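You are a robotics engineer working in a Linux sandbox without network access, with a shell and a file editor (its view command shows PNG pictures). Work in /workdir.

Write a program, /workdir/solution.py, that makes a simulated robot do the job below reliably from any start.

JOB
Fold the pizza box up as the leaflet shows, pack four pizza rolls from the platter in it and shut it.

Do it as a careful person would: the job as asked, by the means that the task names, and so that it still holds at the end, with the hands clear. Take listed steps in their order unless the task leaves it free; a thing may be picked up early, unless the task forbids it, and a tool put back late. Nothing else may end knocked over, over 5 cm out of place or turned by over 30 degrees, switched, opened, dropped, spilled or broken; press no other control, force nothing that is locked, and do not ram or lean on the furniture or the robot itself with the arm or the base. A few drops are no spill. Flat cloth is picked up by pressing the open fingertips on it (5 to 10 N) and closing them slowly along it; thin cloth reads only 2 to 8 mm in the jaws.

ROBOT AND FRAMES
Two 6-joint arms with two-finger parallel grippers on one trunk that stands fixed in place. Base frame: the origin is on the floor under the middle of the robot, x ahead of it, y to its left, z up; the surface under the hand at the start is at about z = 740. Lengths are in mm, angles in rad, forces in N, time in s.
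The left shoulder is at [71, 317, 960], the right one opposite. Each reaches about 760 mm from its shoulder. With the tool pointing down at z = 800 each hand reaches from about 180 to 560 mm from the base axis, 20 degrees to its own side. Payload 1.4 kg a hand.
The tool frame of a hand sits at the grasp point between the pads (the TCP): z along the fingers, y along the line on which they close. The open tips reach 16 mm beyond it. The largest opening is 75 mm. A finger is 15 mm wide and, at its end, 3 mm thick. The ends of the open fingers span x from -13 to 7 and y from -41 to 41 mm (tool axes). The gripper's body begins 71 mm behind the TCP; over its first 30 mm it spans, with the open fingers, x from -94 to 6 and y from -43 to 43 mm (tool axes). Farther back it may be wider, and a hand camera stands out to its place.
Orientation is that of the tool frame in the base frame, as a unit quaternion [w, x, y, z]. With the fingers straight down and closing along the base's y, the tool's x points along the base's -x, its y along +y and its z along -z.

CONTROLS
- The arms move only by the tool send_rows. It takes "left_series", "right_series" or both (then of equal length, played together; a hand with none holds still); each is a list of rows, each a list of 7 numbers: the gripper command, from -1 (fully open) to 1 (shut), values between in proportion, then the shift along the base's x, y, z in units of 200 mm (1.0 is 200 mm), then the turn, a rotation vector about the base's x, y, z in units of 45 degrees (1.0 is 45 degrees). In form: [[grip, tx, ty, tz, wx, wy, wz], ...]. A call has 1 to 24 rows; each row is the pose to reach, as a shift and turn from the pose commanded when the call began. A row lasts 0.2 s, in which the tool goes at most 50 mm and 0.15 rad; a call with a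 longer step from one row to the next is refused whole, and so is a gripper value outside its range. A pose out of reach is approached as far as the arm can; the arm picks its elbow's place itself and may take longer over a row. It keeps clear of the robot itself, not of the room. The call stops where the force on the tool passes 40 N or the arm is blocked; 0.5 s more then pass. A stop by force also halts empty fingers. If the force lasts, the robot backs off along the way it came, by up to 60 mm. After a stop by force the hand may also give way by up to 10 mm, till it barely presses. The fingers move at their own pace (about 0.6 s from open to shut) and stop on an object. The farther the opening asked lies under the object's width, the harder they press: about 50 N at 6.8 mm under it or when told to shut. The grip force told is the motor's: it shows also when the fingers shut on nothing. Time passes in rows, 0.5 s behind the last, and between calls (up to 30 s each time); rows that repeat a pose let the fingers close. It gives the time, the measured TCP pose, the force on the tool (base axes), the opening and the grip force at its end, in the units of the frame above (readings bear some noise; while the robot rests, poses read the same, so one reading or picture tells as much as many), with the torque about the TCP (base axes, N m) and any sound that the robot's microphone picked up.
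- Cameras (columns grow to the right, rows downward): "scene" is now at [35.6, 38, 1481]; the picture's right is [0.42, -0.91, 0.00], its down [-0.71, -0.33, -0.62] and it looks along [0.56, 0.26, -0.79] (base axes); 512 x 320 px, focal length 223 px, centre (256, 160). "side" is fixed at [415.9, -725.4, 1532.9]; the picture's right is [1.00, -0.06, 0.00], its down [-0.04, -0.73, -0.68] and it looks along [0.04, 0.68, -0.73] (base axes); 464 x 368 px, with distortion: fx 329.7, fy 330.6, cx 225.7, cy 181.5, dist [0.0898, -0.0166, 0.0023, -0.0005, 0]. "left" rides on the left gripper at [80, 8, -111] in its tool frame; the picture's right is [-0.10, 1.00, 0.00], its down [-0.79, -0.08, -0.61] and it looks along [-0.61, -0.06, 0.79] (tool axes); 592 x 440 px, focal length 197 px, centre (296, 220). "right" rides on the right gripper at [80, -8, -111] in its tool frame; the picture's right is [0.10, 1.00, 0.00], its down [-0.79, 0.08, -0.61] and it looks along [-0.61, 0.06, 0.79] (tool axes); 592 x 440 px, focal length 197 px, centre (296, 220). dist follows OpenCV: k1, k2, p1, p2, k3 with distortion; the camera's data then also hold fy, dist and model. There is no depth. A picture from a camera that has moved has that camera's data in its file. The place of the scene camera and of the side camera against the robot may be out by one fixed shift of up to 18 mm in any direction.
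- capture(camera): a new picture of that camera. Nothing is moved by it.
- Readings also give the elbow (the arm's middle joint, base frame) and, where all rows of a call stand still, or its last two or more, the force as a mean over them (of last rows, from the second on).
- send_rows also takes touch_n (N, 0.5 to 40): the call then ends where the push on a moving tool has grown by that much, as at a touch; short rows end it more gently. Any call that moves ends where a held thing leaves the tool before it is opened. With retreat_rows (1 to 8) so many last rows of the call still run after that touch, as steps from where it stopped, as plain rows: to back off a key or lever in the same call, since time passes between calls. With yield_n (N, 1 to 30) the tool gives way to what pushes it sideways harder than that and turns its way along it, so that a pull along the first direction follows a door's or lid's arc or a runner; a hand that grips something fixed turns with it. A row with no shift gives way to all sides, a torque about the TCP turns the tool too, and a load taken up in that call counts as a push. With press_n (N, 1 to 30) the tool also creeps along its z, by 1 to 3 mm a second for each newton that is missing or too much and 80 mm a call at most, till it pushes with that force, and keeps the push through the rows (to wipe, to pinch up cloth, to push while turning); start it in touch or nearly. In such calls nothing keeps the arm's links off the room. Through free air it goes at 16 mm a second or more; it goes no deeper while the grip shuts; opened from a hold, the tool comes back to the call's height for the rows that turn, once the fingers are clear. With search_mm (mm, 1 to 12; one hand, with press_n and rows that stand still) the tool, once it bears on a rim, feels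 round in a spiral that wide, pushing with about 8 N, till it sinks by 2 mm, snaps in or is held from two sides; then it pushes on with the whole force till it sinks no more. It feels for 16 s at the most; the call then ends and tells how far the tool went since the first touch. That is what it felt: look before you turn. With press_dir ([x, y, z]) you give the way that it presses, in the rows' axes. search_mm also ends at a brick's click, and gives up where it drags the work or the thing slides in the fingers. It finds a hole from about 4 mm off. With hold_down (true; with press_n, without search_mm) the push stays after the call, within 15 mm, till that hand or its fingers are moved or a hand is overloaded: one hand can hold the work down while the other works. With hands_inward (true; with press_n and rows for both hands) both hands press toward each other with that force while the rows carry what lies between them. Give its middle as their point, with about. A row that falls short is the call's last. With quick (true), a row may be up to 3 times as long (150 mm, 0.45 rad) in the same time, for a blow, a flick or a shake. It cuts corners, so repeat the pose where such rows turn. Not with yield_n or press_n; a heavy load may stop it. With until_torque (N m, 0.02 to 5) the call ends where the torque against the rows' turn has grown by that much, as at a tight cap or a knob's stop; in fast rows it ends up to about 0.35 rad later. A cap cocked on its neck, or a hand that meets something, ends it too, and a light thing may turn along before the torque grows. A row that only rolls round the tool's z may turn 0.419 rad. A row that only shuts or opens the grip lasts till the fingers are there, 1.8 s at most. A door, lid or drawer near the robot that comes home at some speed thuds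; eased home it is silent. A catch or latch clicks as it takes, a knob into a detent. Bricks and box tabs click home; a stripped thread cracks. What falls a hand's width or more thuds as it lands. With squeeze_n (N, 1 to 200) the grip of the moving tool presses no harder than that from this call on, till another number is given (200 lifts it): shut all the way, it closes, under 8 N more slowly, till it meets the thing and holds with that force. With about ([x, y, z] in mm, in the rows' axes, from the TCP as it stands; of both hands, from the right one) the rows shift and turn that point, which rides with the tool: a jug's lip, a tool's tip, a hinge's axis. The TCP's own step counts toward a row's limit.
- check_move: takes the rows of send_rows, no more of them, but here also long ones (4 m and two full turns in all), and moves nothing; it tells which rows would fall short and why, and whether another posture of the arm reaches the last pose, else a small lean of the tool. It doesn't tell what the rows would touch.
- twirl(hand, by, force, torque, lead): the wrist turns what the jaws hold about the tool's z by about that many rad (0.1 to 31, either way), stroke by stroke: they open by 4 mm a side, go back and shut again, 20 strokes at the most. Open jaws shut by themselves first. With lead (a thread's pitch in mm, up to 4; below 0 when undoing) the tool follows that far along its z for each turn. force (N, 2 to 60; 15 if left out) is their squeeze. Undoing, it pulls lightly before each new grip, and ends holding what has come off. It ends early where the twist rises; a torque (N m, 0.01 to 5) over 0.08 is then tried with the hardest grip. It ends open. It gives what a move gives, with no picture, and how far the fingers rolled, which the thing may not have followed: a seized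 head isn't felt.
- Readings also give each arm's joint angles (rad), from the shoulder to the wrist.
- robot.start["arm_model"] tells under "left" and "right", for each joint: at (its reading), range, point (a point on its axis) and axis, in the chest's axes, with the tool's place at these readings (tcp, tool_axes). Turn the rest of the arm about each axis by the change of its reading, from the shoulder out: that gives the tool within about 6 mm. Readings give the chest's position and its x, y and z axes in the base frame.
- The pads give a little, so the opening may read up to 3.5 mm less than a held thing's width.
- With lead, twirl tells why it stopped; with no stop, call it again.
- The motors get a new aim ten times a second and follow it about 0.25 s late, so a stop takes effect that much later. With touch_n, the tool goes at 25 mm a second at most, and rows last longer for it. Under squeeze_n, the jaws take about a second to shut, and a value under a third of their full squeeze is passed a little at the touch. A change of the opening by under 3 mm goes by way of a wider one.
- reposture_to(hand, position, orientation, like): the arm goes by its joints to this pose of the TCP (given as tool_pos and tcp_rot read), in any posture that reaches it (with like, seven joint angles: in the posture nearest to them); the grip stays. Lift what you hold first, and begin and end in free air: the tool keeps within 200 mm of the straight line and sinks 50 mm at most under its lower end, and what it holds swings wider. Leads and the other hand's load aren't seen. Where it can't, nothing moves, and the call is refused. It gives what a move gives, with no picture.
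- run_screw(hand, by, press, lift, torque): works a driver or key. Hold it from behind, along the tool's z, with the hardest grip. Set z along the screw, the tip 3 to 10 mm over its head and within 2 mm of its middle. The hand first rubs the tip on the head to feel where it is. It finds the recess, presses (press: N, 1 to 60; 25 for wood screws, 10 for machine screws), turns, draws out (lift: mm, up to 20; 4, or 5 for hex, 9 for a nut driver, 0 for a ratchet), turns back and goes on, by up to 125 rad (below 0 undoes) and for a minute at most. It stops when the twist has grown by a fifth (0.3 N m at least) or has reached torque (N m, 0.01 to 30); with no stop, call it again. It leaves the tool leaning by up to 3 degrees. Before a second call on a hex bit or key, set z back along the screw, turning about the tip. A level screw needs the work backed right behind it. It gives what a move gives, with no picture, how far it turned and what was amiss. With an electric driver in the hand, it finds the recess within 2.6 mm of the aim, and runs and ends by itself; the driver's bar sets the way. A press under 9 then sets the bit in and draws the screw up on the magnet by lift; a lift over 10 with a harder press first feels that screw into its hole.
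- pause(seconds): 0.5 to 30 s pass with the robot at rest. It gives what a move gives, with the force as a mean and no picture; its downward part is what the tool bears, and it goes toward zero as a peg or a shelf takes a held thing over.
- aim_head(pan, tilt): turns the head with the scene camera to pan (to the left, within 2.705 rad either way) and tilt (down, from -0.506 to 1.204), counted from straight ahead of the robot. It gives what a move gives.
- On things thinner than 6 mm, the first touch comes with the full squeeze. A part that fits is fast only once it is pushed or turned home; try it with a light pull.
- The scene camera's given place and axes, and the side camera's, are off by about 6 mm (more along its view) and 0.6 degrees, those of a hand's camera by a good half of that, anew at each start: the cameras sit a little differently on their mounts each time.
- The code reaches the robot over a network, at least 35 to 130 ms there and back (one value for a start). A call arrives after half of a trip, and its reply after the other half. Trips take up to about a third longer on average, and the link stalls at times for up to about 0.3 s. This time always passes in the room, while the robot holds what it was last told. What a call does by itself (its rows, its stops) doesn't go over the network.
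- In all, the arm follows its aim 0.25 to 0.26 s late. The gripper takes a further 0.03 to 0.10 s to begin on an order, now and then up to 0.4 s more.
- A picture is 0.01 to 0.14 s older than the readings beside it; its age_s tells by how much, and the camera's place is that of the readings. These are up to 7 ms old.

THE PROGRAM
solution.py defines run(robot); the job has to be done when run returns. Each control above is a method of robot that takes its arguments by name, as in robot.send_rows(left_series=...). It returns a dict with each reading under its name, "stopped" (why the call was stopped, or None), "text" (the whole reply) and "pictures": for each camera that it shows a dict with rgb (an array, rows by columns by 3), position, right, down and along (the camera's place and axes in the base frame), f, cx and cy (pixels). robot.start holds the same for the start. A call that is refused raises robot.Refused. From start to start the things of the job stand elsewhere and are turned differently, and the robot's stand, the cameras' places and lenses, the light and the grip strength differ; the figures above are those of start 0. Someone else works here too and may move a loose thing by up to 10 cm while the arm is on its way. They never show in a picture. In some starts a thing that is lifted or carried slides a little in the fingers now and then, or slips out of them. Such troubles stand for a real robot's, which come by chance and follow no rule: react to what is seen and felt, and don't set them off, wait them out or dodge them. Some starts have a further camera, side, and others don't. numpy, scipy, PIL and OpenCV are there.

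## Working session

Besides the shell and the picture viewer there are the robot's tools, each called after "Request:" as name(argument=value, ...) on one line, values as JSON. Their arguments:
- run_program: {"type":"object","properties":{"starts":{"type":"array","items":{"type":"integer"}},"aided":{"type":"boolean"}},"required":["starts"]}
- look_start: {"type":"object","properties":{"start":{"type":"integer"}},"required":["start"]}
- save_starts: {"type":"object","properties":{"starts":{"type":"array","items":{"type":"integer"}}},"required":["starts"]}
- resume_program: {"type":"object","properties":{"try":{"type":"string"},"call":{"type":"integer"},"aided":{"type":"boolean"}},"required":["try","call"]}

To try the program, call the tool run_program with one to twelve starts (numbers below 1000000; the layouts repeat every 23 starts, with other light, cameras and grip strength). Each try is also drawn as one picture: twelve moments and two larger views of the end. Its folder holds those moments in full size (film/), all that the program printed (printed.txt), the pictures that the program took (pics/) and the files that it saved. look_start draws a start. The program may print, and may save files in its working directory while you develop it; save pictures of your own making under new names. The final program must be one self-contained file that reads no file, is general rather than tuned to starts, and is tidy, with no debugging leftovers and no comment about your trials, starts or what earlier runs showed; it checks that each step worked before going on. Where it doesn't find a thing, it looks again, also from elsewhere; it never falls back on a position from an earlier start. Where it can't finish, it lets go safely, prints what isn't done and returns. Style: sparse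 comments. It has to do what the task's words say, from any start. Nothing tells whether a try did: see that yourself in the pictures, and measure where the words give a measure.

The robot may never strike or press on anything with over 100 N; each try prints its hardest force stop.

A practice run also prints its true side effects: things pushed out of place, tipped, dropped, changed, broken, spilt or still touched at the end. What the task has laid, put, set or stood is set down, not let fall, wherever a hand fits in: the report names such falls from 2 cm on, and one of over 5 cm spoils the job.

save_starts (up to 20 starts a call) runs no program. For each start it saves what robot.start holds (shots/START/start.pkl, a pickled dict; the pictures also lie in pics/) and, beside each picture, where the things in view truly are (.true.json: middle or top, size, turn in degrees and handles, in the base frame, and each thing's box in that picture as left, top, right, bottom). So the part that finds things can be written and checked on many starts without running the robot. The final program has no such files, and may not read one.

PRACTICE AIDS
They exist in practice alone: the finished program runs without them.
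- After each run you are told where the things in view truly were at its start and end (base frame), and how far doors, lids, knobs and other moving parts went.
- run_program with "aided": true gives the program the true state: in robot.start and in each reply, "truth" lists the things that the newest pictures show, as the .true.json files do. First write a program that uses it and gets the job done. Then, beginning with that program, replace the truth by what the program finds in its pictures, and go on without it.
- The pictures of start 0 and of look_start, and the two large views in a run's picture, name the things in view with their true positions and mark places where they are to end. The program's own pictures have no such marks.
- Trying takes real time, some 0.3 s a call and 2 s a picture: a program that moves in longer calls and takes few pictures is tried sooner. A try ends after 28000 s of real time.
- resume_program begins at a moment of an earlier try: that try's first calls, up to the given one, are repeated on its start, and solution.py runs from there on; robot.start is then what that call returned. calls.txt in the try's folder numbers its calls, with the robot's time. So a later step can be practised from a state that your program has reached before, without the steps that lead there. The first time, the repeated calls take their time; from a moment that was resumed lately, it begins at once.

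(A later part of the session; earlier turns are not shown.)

Request:
run_program(starts=[69,73,75,79,81,82,83,86,87,89,90,91], aided=true)

```text
start 69: the program ran to its end; ended at 1000 s after 605 calls; force stops 0; side effects: none; picture: runs/077_start69/film.png
truly, at the start (base frame, mm): pizza box middle [451.0, -81.0, 741.0], turned -172.0 degrees; pizza roll middle [540.0, 298.0, 754.0], turned 57.0 degrees; pizza box inside top [451.0, -82.0, 743.0], turned -172.0 degrees; pizza roll middle [577.0, 384.0, 754.0], turned -143.0 degrees; pizza roll middle [461.0, 332.0, 754.0], turned -23.0 degrees; pizza roll middle [498.0, 418.0, 754.0], turned 137.0 degrees; pizza box right front ear middle [320.0, 26.0, 741.0], turned to -0.0 degrees (shut 90.0, open 0.0); pizza box right side middle [336.0, -96.0, 741.0], turned to 0.0 degrees (shut 90.0, open 0.0); pizza box front wall middle [435.0, 39.0, 741.0], turned to -0.0 degrees (shut 90.0, open 0.0); pizza box wall top middle [432.0, 66.0, 741.0], turned to -0.0 degrees (shut 90.0, open 0.0); platter middle [519.0, 358.0, 745.0], turned -23.0 degrees; pizza box inner wall middle [428.0, 93.0, 741.0], turned to 0.0 degrees (shut 90.0, open 0.0); pizza box right back ear middle [352.0, -215.0, 741.0], turned to 0.0 degrees (shut 90.0, open 0.0); pizza box back wall middle [467.0, -200.0, 741.0], turned to -0.0 degrees (shut 90.0, open 0.0); pizza box left front ear middle [550.0, 56.0, 741.0], turned to -0.0 degrees (shut 90.0, open 0.0); pizza box left side middle [566.0, -65.0, 741.0], turned to 0.0 degrees (shut 90.0, open 0.0)
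truly, at the end (base frame, mm): pizza box middle [384.0, -131.0, 741.0], turned 180.0 degrees; pizza roll middle [422.0, -166.0, 753.0], turned -55.0 degrees; pizza box inside top [384.0, -133.0, 743.0], turned 180.0 degrees; pizza roll middle [342.0, -166.0, 753.0], turned 11.0 degrees; pizza roll middle [421.0, -99.0, 753.0], turned -144.0 degrees; pizza roll middle [353.0, -96.0, 753.0], turned 133.0 degrees; pizza box right back ear middle [320.0, -225.0, 766.0], turned to 89.7 degrees (shut 90.0, open 0.0); platter middle [519.0, 358.0, 745.0], turned -23.0 degrees; pizza box back wall middle [384.0, -229.0, 766.0], turned to 87.5 degrees (shut 90.0, open 0.0)
truly, parts that move: pizza box right front ear turns from 90 (shut) to 0 (open) degrees: -0 at the start, -2.9 to 161.5 on the way, 89.6 at the end; pizza box right side turns from 90 (shut) to 0 (open) degrees: 0 at the start, 0 to 136.5 on the way, 89.6 at the end; pizza box front wall turns from 90 (shut) to 0 (open) degrees: -0 at the start, -2.2 to 90.8 on the way, 89.5 at the end; pizza box wall top turns from 90 (shut) to 0 (open) degrees: -0 at the start, -0.1 to 97.4 on the way, 80.1 at the end; pizza box inner wall turns from 90 (shut) to 0 (open) degrees: 0 at the start, 0 to 108.2 on the way, 99 at the end; pizza box right back ear turns from 90 (shut) to 0 (open) degrees: 0 at the start, -3.1 to 161.5 on the way, 89.7 at the end; pizza box back wall turns from 90 (shut) to 0 (open) degrees: -0 at the start, -0.8 to 87.5 on the way, 87.5 at the end; pizza box left front ear turns from 90 (shut) to 0 (open) degrees: -0 at the start, -11.7 to 158.9 on the way, 89.6 at the end

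start 73: the program ran to its end; ended at 840 s after 527 calls; force stops 0; side effects: none; picture: runs/077_start73/film.png
truly, at the start (base frame, mm): pizza box middle [438.0, -247.0, 741.0], turned 149.0 degrees; pizza roll middle [436.0, 162.0, 754.0], turned -67.0 degrees; pizza box inside top [437.0, -249.0, 743.0], turned 149.0 degrees; pizza roll middle [557.0, 120.0, 754.0], turned 173.0 degrees; pizza roll middle [470.0, 83.0, 754.0], turned 13.0 degrees; pizza roll middle [522.0, 199.0, 754.0], turned 93.0 degrees; pizza box right side middle [339.0, -188.0, 741.0], turned to 0.0 degrees (shut 90.0, open 0.0); pizza box right front ear middle [402.0, -83.0, 741.0], turned to -0.0 degrees (shut 90.0, open 0.0); pizza box right back ear middle [277.0, -291.0, 741.0], turned to 0.0 degrees (shut 90.0, open 0.0); pizza box front wall middle [500.0, -143.0, 741.0], turned to -0.0 degrees (shut 90.0, open 0.0); pizza box wall top middle [514.0, -120.0, 741.0], turned to -0.0 degrees (shut 90.0, open 0.0); pizza box back wall middle [376.0, -351.0, 741.0], turned to -0.0 degrees (shut 90.0, open 0.0); pizza box inner wall middle [528.0, -97.0, 741.0], turned to 0.0 degrees (shut 90.0, open 0.0); pizza box right lid wing middle [225.0, -399.0, 741.0], turned to 0.0 degrees (shut 90.0, open 0.0); pizza box left side middle [537.0, -306.0, 741.0], turned to 0.0 degrees (shut 90.0, open 0.0); pizza box left front ear middle [600.0, -201.0, 741.0], turned to -0.0 degrees (shut 90.0, open 0.0)
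truly, at the end (base frame, mm): pizza box middle [368.0, -131.0, 741.0], turned 180.0 degrees; pizza roll middle [404.0, -165.0, 753.0], turned -41.0 degrees; pizza box inside top [368.0, -132.0, 743.0], turned 180.0 degrees; pizza roll middle [327.0, -163.0, 753.0], turned -96.0 degrees; pizza roll middle [404.0, -99.0, 753.0], turned 174.0 degrees; pizza roll middle [329.0, -90.0, 753.0], turned 50.0 degrees; pizza box right back ear middle [303.0, -224.0, 766.0], turned to 89.8 degrees (shut 90.0, open 0.0); pizza box back wall middle [368.0, -228.0, 766.0], turned to 87.6 degrees (shut 90.0, open 0.0)
truly, parts that move: pizza box right side turns from 90 (shut) to 0 (open) degrees: 0 at the start, 0 to 139.2 on the way, 89.5 at the end; pizza box right front ear turns from 90 (shut) to 0 (open) degrees: -0 at the start, -6.8 to 162.1 on the way, 89.6 at the end; pizza box right back ear turns from 90 (shut) to 0 (open) degrees: 0 at the start, -6.8 to 161.4 on the way, 89.8 at the end; pizza box front wall turns from 90 (shut) to 0 (open) degrees: -0 at the start, -2.4 to 90.7 on the way, 89.5 at the end; pizza box wall top turns from 90 (shut) to 0 (open) degrees: -0 at the start, -0.1 to 98.5 on the way, 80.1 at the end; pizza box back wall turns from 90 (shut) to 0 (open) degrees: -0 at the start, -2.2 to 87.6 on the way, 87.6 at the end; pizza box inner wall turns from 90 (shut) to 0 (open) degrees: 0 at the start, 0 to 109.6 on the way, 99 at the end; pizza box right lid wing turns from 90 (shut) to 0 (open) degrees: 0 at the start, 0 to 156.3 on the way, 92.3 at the end

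start 75: the program ran to its end; ended at 889 s after 549 calls; force stops 0; side effects: none; picture: runs/077_start75/film.png
truly, at the start (base frame, mm): pizza box middle [448.0, -66.0, 741.0], turned -161.0 degrees; pizza roll middle [640.0, 217.0, 754.0], turned 108.0 degrees; pizza box inside top [449.0, -68.0, 743.0], turned -161.0 degrees; pizza roll middle [596.0, 300.0, 754.0], turned -92.0 degrees; pizza roll middle [564.0, 176.0, 754.0], turned 28.0 degrees; pizza roll middle [520.0, 260.0, 754.0], turned -172.0 degrees; pizza box right front ear middle [299.0, 13.0, 741.0], turned to -0.0 degrees (shut 90.0, open 0.0); pizza box right side middle [338.0, -103.0, 741.0], turned to 0.0 degrees (shut 90.0, open 0.0); pizza box inner wall middle [392.0, 100.0, 741.0], turned to 0.0 degrees (shut 90.0, open 0.0); pizza box front wall middle [409.0, 48.0, 741.0], turned to -0.0 degrees (shut 90.0, open 0.0); pizza box wall top middle [401.0, 74.0, 741.0], turned to -0.0 degrees (shut 90.0, open 0.0); platter middle [580.0, 238.0, 745.0], turned 28.0 degrees; pizza box right back ear middle [377.0, -217.0, 741.0], turned to 0.0 degrees (shut 90.0, open 0.0); pizza box left front ear middle [518.0, 87.0, 741.0], turned to -0.0 degrees (shut 90.0, open 0.0); pizza box back wall middle [487.0, -181.0, 741.0], turned to -0.0 degrees (shut 90.0, open 0.0); pizza box left side middle [558.0, -29.0, 741.0], turned to 0.0 degrees (shut 90.0, open 0.0)
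truly, at the end (base frame, mm): pizza box middle [362.0, -116.0, 741.0], turned 179.0 degrees; pizza roll middle [398.0, -152.0, 753.0], turned -31.0 degrees; pizza box inside top [362.0, -118.0, 743.0], turned 179.0 degrees; pizza roll middle [325.0, -152.0, 753.0], turned 140.0 degrees; pizza roll middle [401.0, -81.0, 753.0], turned 49.0 degrees; pizza roll middle [326.0, -83.0, 753.0], turned -136.0 degrees
truly, parts that move: pizza box right front ear turns from 90 (shut) to 0 (open) degrees: -0 at the start, -11.6 to 161.6 on the way, 89.6 at the end; pizza box right side turns from 90 (shut) to 0 (open) degrees: 0 at the start, 0 to 140.1 on the way, 89.5 at the end; pizza box inner wall turns from 90 (shut) to 0 (open) degrees: 0 at the start, 0 to 110.6 on the way, 98 at the end; pizza box front wall turns from 90 (shut) to 0 (open) degrees: -0 at the start, -1.1 to 90.6 on the way, 89.5 at the end; pizza box wall top turns from 90 (shut) to 0 (open) degrees: -0 at the start, -0.1 to 97.7 on the way, 81 at the end; pizza box right back ear turns from 90 (shut) to 0 (open) degrees: 0 at the start, -11.6 to 160.9 on the way, 90 at the end; pizza box left front ear turns from 90 (shut) to 0 (open) degrees: -0 at the start, -17.5 to 160 on the way, 89.6 at the end; pizza box back wall turns from 90 (shut) to 0 (open) degrees: -0 at the start, -0.9 to 88.2 on the way, 88.2 at the end

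start 79: the program ran to its end; ended at 907 s after 583 calls; force stops 0; side effects: none; picture: runs/077_start79/film.png
truly, at the start (base frame, mm): pizza box middle [496.0, -164.0, 741.0], turned -171.0 degrees; pizza roll middle [550.0, 125.0, 754.0], turned -42.0 degrees; pizza box inside top [496.0, -166.0, 743.0], turned -171.0 degrees; pizza roll middle [470.0, 157.0, 754.0], turned 38.0 degrees; pizza roll middle [584.0, 212.0, 754.0], turned 158.0 degrees; pizza roll middle [504.0, 244.0, 754.0], turned -122.0 degrees; pizza box right front ear middle [362.0, -62.0, 741.0], turned to -0.0 degrees (shut 90.0, open 0.0); pizza box right side middle [382.0, -183.0, 741.0], turned to 0.0 degrees (shut 90.0, open 0.0); pizza box front wall middle [477.0, -45.0, 741.0], turned to -0.0 degrees (shut 90.0, open 0.0); pizza box wall top middle [472.0, -18.0, 741.0], turned to -0.0 degrees (shut 90.0, open 0.0); pizza box inner wall middle [468.0, 9.0, 741.0], turned to 0.0 degrees (shut 90.0, open 0.0); pizza box right back ear middle [401.0, -301.0, 741.0], turned to 0.0 degrees (shut 90.0, open 0.0); pizza box left front ear middle [591.0, -25.0, 741.0], turned to -0.0 degrees (shut 90.0, open 0.0); pizza box back wall middle [515.0, -284.0, 741.0], turned to -0.0 degrees (shut 90.0, open 0.0); pizza box left side middle [610.0, -146.0, 741.0], turned to 0.0 degrees (shut 90.0, open 0.0); platter middle [527.0, 185.0, 745.0], turned 158.0 degrees
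truly, at the end (base frame, mm): pizza box middle [425.0, -53.0, 741.0], turned -179.0 degrees; pizza roll middle [459.0, -85.0, 753.0], turned -88.0 degrees; pizza box inside top [425.0, -55.0, 743.0], turned -179.0 degrees; pizza roll middle [385.0, -90.0, 753.0], turned 23.0 degrees; pizza roll middle [461.0, -23.0, 753.0], turned 145.0 degrees; pizza roll middle [396.0, -17.0, 753.0], turned -77.0 degrees
truly, parts that move: pizza box right front ear turns from 90 (shut) to 0 (open) degrees: -0 at the start, -10.9 to 160.7 on the way, 89.6 at the end; pizza box right side turns from 90 (shut) to 0 (open) degrees: 0 at the start, 0 to 139.7 on the way, 89.5 at the end; pizza box front wall turns from 90 (shut) to 0 (open) degrees: -0 at the start, -2.8 to 90.6 on the way, 89.5 at the end; pizza box wall top turns from 90 (shut) to 0 (open) degrees: -0 at the start, -0.1 to 98.6 on the way, 82 at the end; pizza box inner wall turns from 90 (shut) to 0 (open) degrees: 0 at the start, 0 to 107.1 on the way, 98.2 at the end; pizza box right back ear turns from 90 (shut) to 0 (open) degrees: 0 at the start, -10.8 to 161.3 on the way, 89.6 at the end; pizza box left front ear turns from 90 (shut) to 0 (open) degrees: -0 at the start, -20.1 to 161.4 on the way, 89.6 at the end; pizza box back wall turns from 90 (shut) to 0 (open) degrees: -0 at the start, -0.9 to 87.5 on the way, 87.5 at the end

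start 81: the program ran to its end; ended at 1024 s after 647 calls; force stops 1, the hardest at 40 N; side effects: none; picture: runs/077_start81/film.png
truly, at the start (base frame, mm): pizza box middle [390.0, -195.0, 741.0], turned -178.0 degrees; pizza roll middle [379.0, 193.0, 754.0], turned -41.0 degrees; pizza box inside top [390.0, -197.0, 743.0], turned -178.0 degrees; pizza roll middle [506.0, 207.0, 754.0], turned -161.0 degrees; pizza roll middle [441.0, 264.0, 754.0], turned 119.0 degrees; pizza roll middle [444.0, 136.0, 754.0], turned 39.0 degrees; pizza box right front ear middle [271.0, -76.0, 741.0], turned to -0.0 degrees (shut 90.0, open 0.0); pizza box right side middle [274.0, -199.0, 741.0], turned to 0.0 degrees (shut 90.0, open 0.0); pizza box front wall middle [386.0, -74.0, 741.0], turned to -0.0 degrees (shut 90.0, open 0.0); pizza box wall top middle [385.0, -47.0, 741.0], turned to -0.0 degrees (shut 90.0, open 0.0); pizza box inner wall middle [384.0, -20.0, 741.0], turned to 0.0 degrees (shut 90.0, open 0.0); platter middle [443.0, 200.0, 745.0], turned -41.0 degrees; pizza box right back ear middle [278.0, -319.0, 741.0], turned to 0.0 degrees (shut 90.0, open 0.0); pizza box left front ear middle [501.0, -69.0, 741.0], turned to -0.0 degrees (shut 90.0, open 0.0); pizza box back wall middle [394.0, -316.0, 741.0], turned to -0.0 degrees (shut 90.0, open 0.0); pizza box left side middle [505.0, -191.0, 741.0], turned to 0.0 degrees (shut 90.0, open 0.0)
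truly, at the end (base frame, mm): pizza box middle [361.0, -125.0, 741.0], turned 177.0 degrees; pizza roll middle [395.0, -164.0, 753.0], turned -9.0 degrees; pizza box inside top [360.0, -127.0, 743.0], turned 177.0 degrees; pizza roll middle [321.0, -160.0, 753.0], turned -88.0 degrees; pizza roll middle [398.0, -85.0, 753.0], turned 137.0 degrees; pizza roll middle [323.0, -88.0, 753.0], turned 26.0 degrees; pizza box right back ear middle [292.0, -216.0, 766.0], turned to 89.5 degrees (shut 90.0, open 0.0); pizza box back wall middle [356.0, -223.0, 766.0], turned to 87.5 degrees (shut 90.0, open 0.0)
truly, parts that move: pizza box right front ear turns from 90 (shut) to 0 (open) degrees: -0 at the start, -2.5 to 161 on the way, 89.6 at the end; pizza box right side turns from 90 (shut) to 0 (open) degrees: 0 at the start, 0 to 136.2 on the way, 89.6 at the end; pizza box front wall turns from 90 (shut) to 0 (open) degrees: -0 at the start, -1.9 to 90.7 on the way, 89.5 at the end; pizza box wall top turns from 90 (shut) to 0 (open) degrees: -0 at the start, -0.1 to 98 on the way, 80.2 at the end; pizza box inner wall turns from 90 (shut) to 0 (open) degrees: 0 at the start, 0 to 110.5 on the way, 98.9 at the end; pizza box right back ear turns from 90 (shut) to 0 (open) degrees: 0 at the start, -2.6 to 161.4 on the way, 89.5 at the end; pizza box left front ear turns from 90 (shut) to 0 (open) degrees: -0 at the start, -9.6 to 160.8 on the way, 89.6 at the end; pizza box back wall turns from 90 (shut) to 0 (open) degrees: -0 at the start, -1.7 to 87.5 on the way, 87.5 at the end

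start 82: the program ran to its end; ended at 908 s after 602 calls; force stops 0; side effects: none; picture: runs/077_start82/film.png
truly, at the start (base frame, mm): pizza box middle [450.0, -240.0, 741.0], turned 159.0 degrees; pizza roll middle [552.0, 173.0, 754.0], turned -51.0 degrees; pizza box inside top [449.0, -242.0, 743.0], turned 159.0 degrees; pizza roll middle [626.0, 232.0, 754.0], turned 109.0 degrees; pizza roll middle [606.0, 106.0, 754.0], turned 29.0 degrees; pizza roll middle [680.0, 165.0, 754.0], turned -171.0 degrees; pizza box right front ear middle [385.0, -85.0, 741.0], turned to -0.0 degrees (shut 90.0, open 0.0); pizza box right side middle [341.0, -199.0, 741.0], turned to 0.0 degrees (shut 90.0, open 0.0); pizza box front wall middle [493.0, -127.0, 741.0], turned to -0.0 degrees (shut 90.0, open 0.0); pizza box wall top middle [502.0, -102.0, 741.0], turned to -0.0 degrees (shut 90.0, open 0.0); pizza box right back ear middle [299.0, -312.0, 741.0], turned to 0.0 degrees (shut 90.0, open 0.0); pizza box inner wall middle [512.0, -77.0, 741.0], turned to 0.0 degrees (shut 90.0, open 0.0); pizza box back wall middle [407.0, -353.0, 741.0], turned to -0.0 degrees (shut 90.0, open 0.0); pizza box left front ear middle [601.0, -167.0, 741.0], turned to -0.0 degrees (shut 90.0, open 0.0); pizza box left side middle [558.0, -281.0, 741.0], turned to 0.0 degrees (shut 90.0, open 0.0); pizza box right lid wing middle [265.0, -426.0, 741.0], turned to 0.0 degrees (shut 90.0, open 0.0)
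truly, at the end (base frame, mm): pizza box middle [388.0, -108.0, 741.0], turned 179.0 degrees; pizza roll middle [421.0, -140.0, 753.0], turned -15.0 degrees; pizza box inside top [388.0, -109.0, 743.0], turned 179.0 degrees; pizza roll middle [350.0, -142.0, 753.0], turned -50.0 degrees; pizza roll middle [425.0, -65.0, 753.0], turned 129.0 degrees; pizza roll middle [351.0, -66.0, 753.0], turned 33.0 degrees
truly, parts that move: pizza box right front ear turns from 90 (shut) to 0 (open) degrees: -0 at the start, -2.1 to 161.4 on the way, 89.6 at the end; pizza box right side turns from 90 (shut) to 0 (open) degrees: 0 at the start, 0 to 135.8 on the way, 89.5 at the end; pizza box front wall turns from 90 (shut) to 0 (open) degrees: -0 at the start, -1.2 to 91.3 on the way, 89.5 at the end; pizza box wall top turns from 90 (shut) to 0 (open) degrees: -0 at the start, -0.1 to 97.8 on the way, 79.8 at the end; pizza box right back ear turns from 90 (shut) to 0 (open) degrees: 0 at the start, -2 to 161.1 on the way, 90.4 at the end; pizza box inner wall turns from 90 (shut) to 0 (open) degrees: 0 at the start, -0.1 to 107 on the way, 99.2 at the end; pizza box back wall turns from 90 (shut) to 0 (open) degrees: -0 at the start, -2.4 to 88.3 on the way, 88.3 at the end; pizza box left front ear turns from 90 (shut) to 0 (open) degrees: -0 at the start, -11.2 to 160.9 on the way, 89.6 at the end

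start 83: the program ran to its end; ended at 977 s after 605 calls; force stops 0; side effects: none; picture: runs/077_start83/film.png
truly, at the start (base frame, mm): pizza box middle [479.0, -61.0, 741.0], turned 171.0 degrees; pizza roll middle [419.0, 268.0, 754.0], turned -14.0 degrees; pizza box inside top [479.0, -62.0, 743.0], turned 171.0 degrees; pizza roll middle [513.0, 261.0, 754.0], turned 146.0 degrees; pizza roll middle [426.0, 354.0, 754.0], turned -94.0 degrees; pizza roll middle [519.0, 347.0, 754.0], turned 66.0 degrees; pizza box right side middle [365.0, -42.0, 741.0], turned to 0.0 degrees (shut 90.0, open 0.0); pizza box right front ear middle [384.0, 79.0, 741.0], turned to -0.0 degrees (shut 90.0, open 0.0); pizza box right back ear middle [346.0, -161.0, 741.0], turned to 0.0 degrees (shut 90.0, open 0.0); pizza box front wall middle [498.0, 59.0, 741.0], turned to -0.0 degrees (shut 90.0, open 0.0); pizza box back wall middle [460.0, -180.0, 741.0], turned to -0.0 degrees (shut 90.0, open 0.0); pizza box wall top middle [502.0, 86.0, 741.0], turned to -0.0 degrees (shut 90.0, open 0.0); pizza box right lid wing middle [336.0, -280.0, 741.0], turned to 0.0 degrees (shut 90.0, open 0.0); pizza box inner wall middle [507.0, 112.0, 741.0], turned to 0.0 degrees (shut 90.0, open 0.0); pizza box lid middle [441.0, -294.0, 741.0], turned to 0.0 degrees (shut 90.0, open 0.0); pizza box left side middle [593.0, -79.0, 741.0], turned to 0.0 degrees (shut 90.0, open 0.0)
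truly, at the end (base frame, mm): pizza box middle [358.0, -102.0, 741.0], turned -180.0 degrees; pizza roll middle [396.0, -134.0, 753.0], turned -76.0 degrees; pizza box inside top [358.0, -103.0, 743.0], turned -180.0 degrees; pizza roll middle [319.0, -141.0, 753.0], turned 176.0 degrees; pizza roll middle [393.0, -61.0, 753.0], turned -125.0 degrees; pizza roll middle [321.0, -62.0, 753.0], turned 5.0 degrees
truly, parts that move: pizza box right side turns from 90 (shut) to 0 (open) degrees: 0 at the start, 0 to 138.9 on the way, 89.5 at the end; pizza box right front ear turns from 90 (shut) to 0 (open) degrees: -0 at the start, -9 to 161.2 on the way, 89.6 at the end; pizza box right back ear turns from 90 (shut) to 0 (open) degrees: 0 at the start, -9 to 162 on the way, 89.5 at the end; pizza box front wall turns from 90 (shut) to 0 (open) degrees: -0 at the start, -1.7 to 90.6 on the way, 89.5 at the end; pizza box back wall turns from 90 (shut) to 0 (open) degrees: -0 at the start, -0.5 to 90.5 on the way, 88.8 at the end; pizza box wall top turns from 90 (shut) to 0 (open) degrees: -0 at the start, -0.2 to 97.1 on the way, 80.1 at the end; pizza box right lid wing turns from 90 (shut) to 0 (open) degrees: 0 at the start, 0 to 155.3 on the way, 92.2 at the end; pizza box inner wall turns from 90 (shut) to 0 (open) degrees: 0 at the start, 0 to 110.8 on the way, 98.9 at the end

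start 86: the program ran to its end; ended at 946 s after 586 calls; force stops 0; side effects: none; picture: runs/077_start86/film.png
truly, at the start (base frame, mm): pizza box middle [504.0, -207.0, 741.0], turned 154.0 degrees; pizza roll middle [493.0, 79.0, 754.0], turned 104.0 degrees; pizza box inside top [504.0, -209.0, 743.0], turned 154.0 degrees; pizza roll middle [555.0, 140.0, 754.0], turned 24.0 degrees; pizza roll middle [427.0, 147.0, 754.0], turned -56.0 degrees; pizza roll middle [489.0, 207.0, 754.0], turned -136.0 degrees; pizza box right side middle [400.0, -156.0, 741.0], turned to 0.0 degrees (shut 90.0, open 0.0); platter middle [491.0, 143.0, 745.0], turned -136.0 degrees; pizza box right back ear middle [348.0, -264.0, 741.0], turned to 0.0 degrees (shut 90.0, open 0.0); pizza box right front ear middle [455.0, -46.0, 741.0], turned to -0.0 degrees (shut 90.0, open 0.0); pizza box back wall middle [451.0, -316.0, 741.0], turned to -0.0 degrees (shut 90.0, open 0.0); pizza box front wall middle [558.0, -99.0, 741.0], turned to -0.0 degrees (shut 90.0, open 0.0); pizza box wall top middle [570.0, -74.0, 741.0], turned to -0.0 degrees (shut 90.0, open 0.0); pizza box right lid wing middle [304.0, -375.0, 741.0], turned to 0.0 degrees (shut 90.0, open 0.0); pizza box inner wall middle [582.0, -50.0, 741.0], turned to 0.0 degrees (shut 90.0, open 0.0); pizza box lid middle [400.0, -419.0, 741.0], turned to 0.0 degrees (shut 90.0, open 0.0)
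truly, at the end (base frame, mm): pizza box middle [375.0, -119.0, 741.0], turned 178.0 degrees; pizza roll middle [409.0, -156.0, 753.0], turned 50.0 degrees; pizza box inside top [375.0, -121.0, 743.0], turned 178.0 degrees; pizza roll middle [334.0, -150.0, 753.0], turned -91.0 degrees; pizza roll middle [409.0, -88.0, 753.0], turned 17.0 degrees; pizza roll middle [340.0, -78.0, 753.0], turned -142.0 degrees; pizza box right back ear middle [307.0, -210.0, 765.0], turned to 89.4 degrees (shut 90.0, open 0.0); pizza box back wall middle [371.0, -216.0, 766.0], turned to 87.5 degrees (shut 90.0, open 0.0)
truly, parts that move: pizza box right side turns from 90 (shut) to 0 (open) degrees: 0 at the start, 0 to 134.6 on the way, 90.2 at the end; pizza box right back ear turns from 90 (shut) to 0 (open) degrees: 0 at the start, -0.5 to 161.7 on the way, 89.4 at the end; pizza box right front ear turns from 90 (shut) to 0 (open) degrees: -0 at the start, -0.7 to 161.1 on the way, 89.6 at the end; pizza box back wall turns from 90 (shut) to 0 (open) degrees: -0 at the start, -0.5 to 87.5 on the way, 87.5 at the end; pizza box front wall turns from 90 (shut) to 0 (open) degrees: -0 at the start, -1.4 to 91.1 on the way, 89.5 at the end; pizza box wall top turns from 90 (shut) to 0 (open) degrees: -0 at the start, -0.1 to 97.6 on the way, 79.8 at the end; pizza box right lid wing turns from 90 (shut) to 0 (open) degrees: 0 at the start, 0 to 152.8 on the way, 90.7 at the end; pizza box inner wall turns from 90 (shut) to 0 (open) degrees: 0 at the start, 0 to 109.5 on the way, 99.3 at the end

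start 87: the program ran to its end; ended at 1073 s after 673 calls; force stops 0; side effects: none; picture: runs/077_start87/film.png
truly, at the start (base frame, mm): pizza box middle [503.0, -91.0, 741.0], turned 166.0 degrees; pizza roll middle [556.0, 337.0, 754.0], turned -138.0 degrees; pizza box inside top [503.0, -93.0, 743.0], turned 166.0 degrees; pizza roll middle [498.0, 263.0, 754.0], turned 22.0 degrees; pizza roll middle [566.0, 210.0, 754.0], turned -58.0 degrees; pizza roll middle [624.0, 284.0, 754.0], turned 142.0 degrees; pizza box right side middle [391.0, -64.0, 741.0], turned to 0.0 degrees (shut 90.0, open 0.0); pizza box right back ear middle [362.0, -181.0, 741.0], turned to 0.0 degrees (shut 90.0, open 0.0); pizza box right front ear middle [420.0, 55.0, 741.0], turned to -0.0 degrees (shut 90.0, open 0.0); platter middle [561.0, 274.0, 745.0], turned 142.0 degrees; pizza box right lid wing middle [343.0, -299.0, 741.0], turned to 0.0 degrees (shut 90.0, open 0.0); pizza box back wall middle [474.0, -209.0, 741.0], turned to -0.0 degrees (shut 90.0, open 0.0); pizza box inner wall middle [545.0, 79.0, 741.0], turned to 0.0 degrees (shut 90.0, open 0.0); pizza box front wall middle [532.0, 26.0, 741.0], turned to -0.0 degrees (shut 90.0, open 0.0); pizza box wall top middle [539.0, 52.0, 741.0], turned to -0.0 degrees (shut 90.0, open 0.0); pizza box lid middle [447.0, -321.0, 741.0], turned to 0.0 degrees (shut 90.0, open 0.0)
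truly, at the end (base frame, mm): pizza box middle [384.0, -96.0, 741.0], turned -179.0 degrees; pizza roll middle [421.0, -139.0, 753.0], turned -43.0 degrees; pizza box inside top [384.0, -98.0, 743.0], turned -179.0 degrees; pizza roll middle [341.0, -132.0, 753.0], turned 22.0 degrees; pizza roll middle [421.0, -68.0, 753.0], turned 126.0 degrees; pizza roll middle [350.0, -60.0, 753.0], turned -129.0 degrees; pizza box lid flap middle [388.0, -404.0, 861.0], turned to 54.1 degrees (shut 90.0, open 0.0); pizza box right lid wing middle [301.0, -314.0, 821.0], turned to 94.1 degrees (shut 90.0, open 0.0); pizza box lid middle [387.0, -318.0, 803.0], turned to -1.2 degrees (shut 90.0, open 0.0); pizza box left lid wing middle [475.0, -312.0, 821.0], turned to 85.3 degrees (shut 90.0, open 0.0)
truly, parts that move: pizza box right side turns from 90 (shut) to 0 (open) degrees: 0 at the start, 0 to 136.6 on the way, 89.3 at the end; pizza box right back ear turns from 90 (shut) to 0 (open) degrees: 0 at the start, -3.2 to 161.4 on the way, 87 at the end; pizza box right front ear turns from 90 (shut) to 0 (open) degrees: -0 at the start, -3 to 160.6 on the way, 89.6 at the end; pizza box right lid wing turns from 90 (shut) to 0 (open) degrees: 0 at the start, 0 to 158.3 on the way, 94.1 at the end; pizza box back wall turns from 90 (shut) to 0 (open) degrees: -0 at the start, -1.7 to 74 on the way, 26.7 at the end; pizza box inner wall turns from 90 (shut) to 0 (open) degrees: 0 at the start, 0 to 109.4 on the way, 98.8 at the end; pizza box front wall turns from 90 (shut) to 0 (open) degrees: -0 at the start, -2.6 to 90.8 on the way, 89.5 at the end; pizza box wall top turns from 90 (shut) to 0 (open) degrees: -0 at the start, -0.1 to 97.8 on the way, 80.3 at the end

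start 89: the program ran to its end; ended at 889 s after 558 calls; force stops 0; side effects: none; picture: runs/077_start89/film.png
truly, at the start (base frame, mm): pizza box middle [447.0, -263.0, 741.0], turned -165.0 degrees; pizza roll middle [465.0, 74.0, 754.0], turned 94.0 degrees; pizza box inside top [447.0, -265.0, 743.0], turned -165.0 degrees; pizza roll middle [537.0, 122.0, 754.0], turned 14.0 degrees; pizza roll middle [485.0, 200.0, 754.0], turned -146.0 degrees; pizza roll middle [413.0, 152.0, 754.0], turned -66.0 degrees; pizza box right front ear middle [303.0, -176.0, 741.0], turned to -0.0 degrees (shut 90.0, open 0.0); pizza box inner wall middle [400.0, -94.0, 741.0], turned to 0.0 degrees (shut 90.0, open 0.0); pizza box wall top middle [408.0, -120.0, 741.0], turned to -0.0 degrees (shut 90.0, open 0.0); pizza box front wall middle [415.0, -147.0, 741.0], turned to -0.0 degrees (shut 90.0, open 0.0); pizza box right side middle [335.0, -294.0, 741.0], turned to 0.0 degrees (shut 90.0, open 0.0); pizza box left front ear middle [526.0, -114.0, 741.0], turned to -0.0 degrees (shut 90.0, open 0.0); pizza box left side middle [558.0, -232.0, 741.0], turned to 0.0 degrees (shut 90.0, open 0.0); pizza box right back ear middle [367.0, -410.0, 741.0], turned to 0.0 degrees (shut 90.0, open 0.0); platter middle [475.0, 137.0, 745.0], turned -146.0 degrees; pizza box back wall middle [479.0, -380.0, 741.0], turned to -0.0 degrees (shut 90.0, open 0.0)
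truly, at the end (base frame, mm): pizza box middle [355.0, -137.0, 741.0], turned 180.0 degrees; pizza roll middle [387.0, -175.0, 753.0], turned 34.0 degrees; pizza box inside top [355.0, -139.0, 743.0], turned 180.0 degrees; pizza roll middle [318.0, -167.0, 753.0], turned -171.0 degrees; pizza roll middle [390.0, -104.0, 753.0], turned -1.0 degrees; pizza roll middle [315.0, -105.0, 753.0], turned -160.0 degrees; pizza box right back ear middle [290.0, -231.0, 766.0], turned to 89.4 degrees (shut 90.0, open 0.0); pizza box back wall middle [355.0, -235.0, 766.0], turned to 87.5 degrees (shut 90.0, open 0.0)
truly, parts that move: pizza box right front ear turns from 90 (shut) to 0 (open) degrees: -0 at the start, -12.5 to 160.4 on the way, 89.6 at the end; pizza box inner wall turns from 90 (shut) to 0 (open) degrees: 0 at the start, 0 to 108.9 on the way, 98.4 at the end; pizza box wall top turns from 90 (shut) to 0 (open) degrees: -0 at the start, -0.1 to 97.4 on the way, 80.6 at the end; pizza box front wall turns from 90 (shut) to 0 (open) degrees: -0 at the start, -1.2 to 90.7 on the way, 89.5 at the end; pizza box right side turns from 90 (shut) to 0 (open) degrees: 0 at the start, 0 to 140.5 on the way, 89.6 at the end; pizza box left front ear turns from 90 (shut) to 0 (open) degrees: -0 at the start, -11.1 to 160.7 on the way, 89.6 at the end; pizza box left side turns from 90 (shut) to 0 (open) degrees: 0 at the start, 0 to 141.3 on the way, 89.6 at the end; pizza box right back ear turns from 90 (shut) to 0 (open) degrees: 0 at the start, -12.4 to 162.4 on the way, 89.4 at the end

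start 90: the program ran to its end; ended at 936 s after 607 calls; force stops 0; side effects: none; picture: runs/077_start90/film.png
truly, at the start (base frame, mm): pizza box middle [479.0, -295.0, 741.0], turned -174.0 degrees; pizza roll middle [611.0, 99.0, 754.0], turned 51.0 degrees; pizza box inside top [479.0, -297.0, 743.0], turned -174.0 degrees; pizza roll middle [666.0, 165.0, 754.0], turned 131.0 degrees; pizza roll middle [539.0, 158.0, 754.0], turned -149.0 degrees; pizza roll middle [593.0, 225.0, 754.0], turned -69.0 degrees; pizza box right front ear middle [352.0, -185.0, 741.0], turned to -0.0 degrees (shut 90.0, open 0.0); pizza box inner wall middle [462.0, -121.0, 741.0], turned to 0.0 degrees (shut 90.0, open 0.0); pizza box wall top middle [465.0, -148.0, 741.0], turned to -0.0 degrees (shut 90.0, open 0.0); pizza box front wall middle [468.0, -175.0, 741.0], turned to -0.0 degrees (shut 90.0, open 0.0); pizza box right side middle [364.0, -307.0, 741.0], turned to 0.0 degrees (shut 90.0, open 0.0); pizza box left front ear middle [582.0, -162.0, 741.0], turned to -0.0 degrees (shut 90.0, open 0.0); pizza box right back ear middle [376.0, -426.0, 741.0], turned to 0.0 degrees (shut 90.0, open 0.0); pizza box left side middle [594.0, -284.0, 741.0], turned to 0.0 degrees (shut 90.0, open 0.0); pizza box back wall middle [491.0, -415.0, 741.0], turned to -0.0 degrees (shut 90.0, open 0.0)
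truly, at the end (base frame, mm): pizza box middle [382.0, -106.0, 741.0], turned 177.0 degrees; pizza roll middle [415.0, -140.0, 753.0], turned 7.0 degrees; pizza box inside top [382.0, -108.0, 743.0], turned 177.0 degrees; pizza roll middle [339.0, -139.0, 753.0], turned -163.0 degrees; pizza roll middle [418.0, -70.0, 753.0], turned -55.0 degrees; pizza roll middle [343.0, -66.0, 753.0], turned 161.0 degrees
truly, parts that move: pizza box right front ear turns from 90 (shut) to 0 (open) degrees: -0 at the start, -2.4 to 161.3 on the way, 89.6 at the end; pizza box inner wall turns from 90 (shut) to 0 (open) degrees: 0 at the start, -0.1 to 108.9 on the way, 98.2 at the end; pizza box wall top turns from 90 (shut) to 0 (open) degrees: -0 at the start, -0.1 to 97.6 on the way, 80.8 at the end; pizza box front wall turns from 90 (shut) to 0 (open) degrees: -0 at the start, -1 to 91.1 on the way, 89.5 at the end; pizza box right side turns from 90 (shut) to 0 (open) degrees: 0 at the start, 0 to 136.2 on the way, 89.4 at the end; pizza box left front ear turns from 90 (shut) to 0 (open) degrees: -0 at the start, -10.3 to 161.5 on the way, 89.6 at the end; pizza box right back ear turns from 90 (shut) to 0 (open) degrees: 0 at the start, -2.5 to 161.1 on the way, 89.5 at the end; pizza box left side turns from 90 (shut) to 0 (open) degrees: 0 at the start, 0 to 141 on the way, 89.4 at the end

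start 91: the program ran to its end; ended at 887 s after 561 calls; force stops 1, the hardest at 40 N; side effects: pizza roll1 broken; picture: runs/077_start91/film.png
truly, at the start (base frame, mm): pizza box middle [445.0, -63.0, 741.0], turned 179.0 degrees; pizza roll middle [505.0, 269.0, 754.0], turned 85.0 degrees; pizza box inside top [445.0, -65.0, 743.0], turned 179.0 degrees; pizza roll middle [583.0, 305.0, 754.0], turned 5.0 degrees; pizza roll middle [466.0, 355.0, 754.0], turned -75.0 degrees; pizza roll middle [544.0, 390.0, 754.0], turned -155.0 degrees; pizza box right side middle [329.0, -62.0, 741.0], turned to 0.0 degrees (shut 90.0, open 0.0); pizza box right front ear middle [331.0, 61.0, 741.0], turned to -0.0 degrees (shut 90.0, open 0.0); pizza box front wall middle [446.0, 58.0, 741.0], turned to -0.0 degrees (shut 90.0, open 0.0); pizza box right back ear middle [328.0, -182.0, 741.0], turned to 0.0 degrees (shut 90.0, open 0.0); pizza box wall top middle [447.0, 85.0, 741.0], turned to -0.0 degrees (shut 90.0, open 0.0); pizza box inner wall middle [447.0, 112.0, 741.0], turned to 0.0 degrees (shut 90.0, open 0.0); pizza box back wall middle [443.0, -184.0, 741.0], turned to -0.0 degrees (shut 90.0, open 0.0); pizza box left side middle [561.0, -65.0, 741.0], turned to 0.0 degrees (shut 90.0, open 0.0); pizza box left front ear middle [562.0, 58.0, 741.0], turned to -0.0 degrees (shut 90.0, open 0.0); pizza box right lid wing middle [336.0, -301.0, 741.0], turned to 0.0 degrees (shut 90.0, open 0.0)
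truly, at the end (base frame, mm): pizza box middle [375.0, -122.0, 741.0], turned -179.0 degrees; pizza roll middle [410.0, -158.0, 753.0], turned 39.0 degrees; pizza box inside top [375.0, -123.0, 743.0], turned -179.0 degrees; pizza roll middle [334.0, -155.0, 753.0], turned -40.0 degrees; pizza roll middle [408.0, -83.0, 753.0], turned -120.0 degrees; pizza roll middle [339.0, -89.0, 753.0], turned -128.0 degrees; pizza box right back ear middle [312.0, -216.0, 766.0], turned to 89.7 degrees (shut 90.0, open 0.0); pizza box back wall middle [377.0, -219.0, 766.0], turned to 87.5 degrees (shut 90.0, open 0.0)
truly, parts that move: pizza box right side turns from 90 (shut) to 0 (open) degrees: 0 at the start, 0 to 135.3 on the way, 89.6 at the end; pizza box right front ear turns from 90 (shut) to 0 (open) degrees: -0 at the start, -1.5 to 161.3 on the way, 89.6 at the end; pizza box front wall turns from 90 (shut) to 0 (open) degrees: -0 at the start, -1.6 to 90.7 on the way, 89.5 at the end; pizza box right back ear turns from 90 (shut) to 0 (open) degrees: 0 at the start, -1.4 to 161 on the way, 89.7 at the end; pizza box wall top turns from 90 (shut) to 0 (open) degrees: -0 at the start, -0.1 to 97.4 on the way, 79.7 at the end; pizza box inner wall turns from 90 (shut) to 0 (open) degrees: 0 at the start, 0 to 108 on the way, 99.4 at the end; pizza box back wall turns from 90 (shut) to 0 (open) degrees: -0 at the start, -2.1 to 87.5 on the way, 87.5 at the end; pizza box left side turns from 90 (shut) to 0 (open) degrees: 0 at the start, 0 to 141.1 on the way, 89.6 at the end
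```

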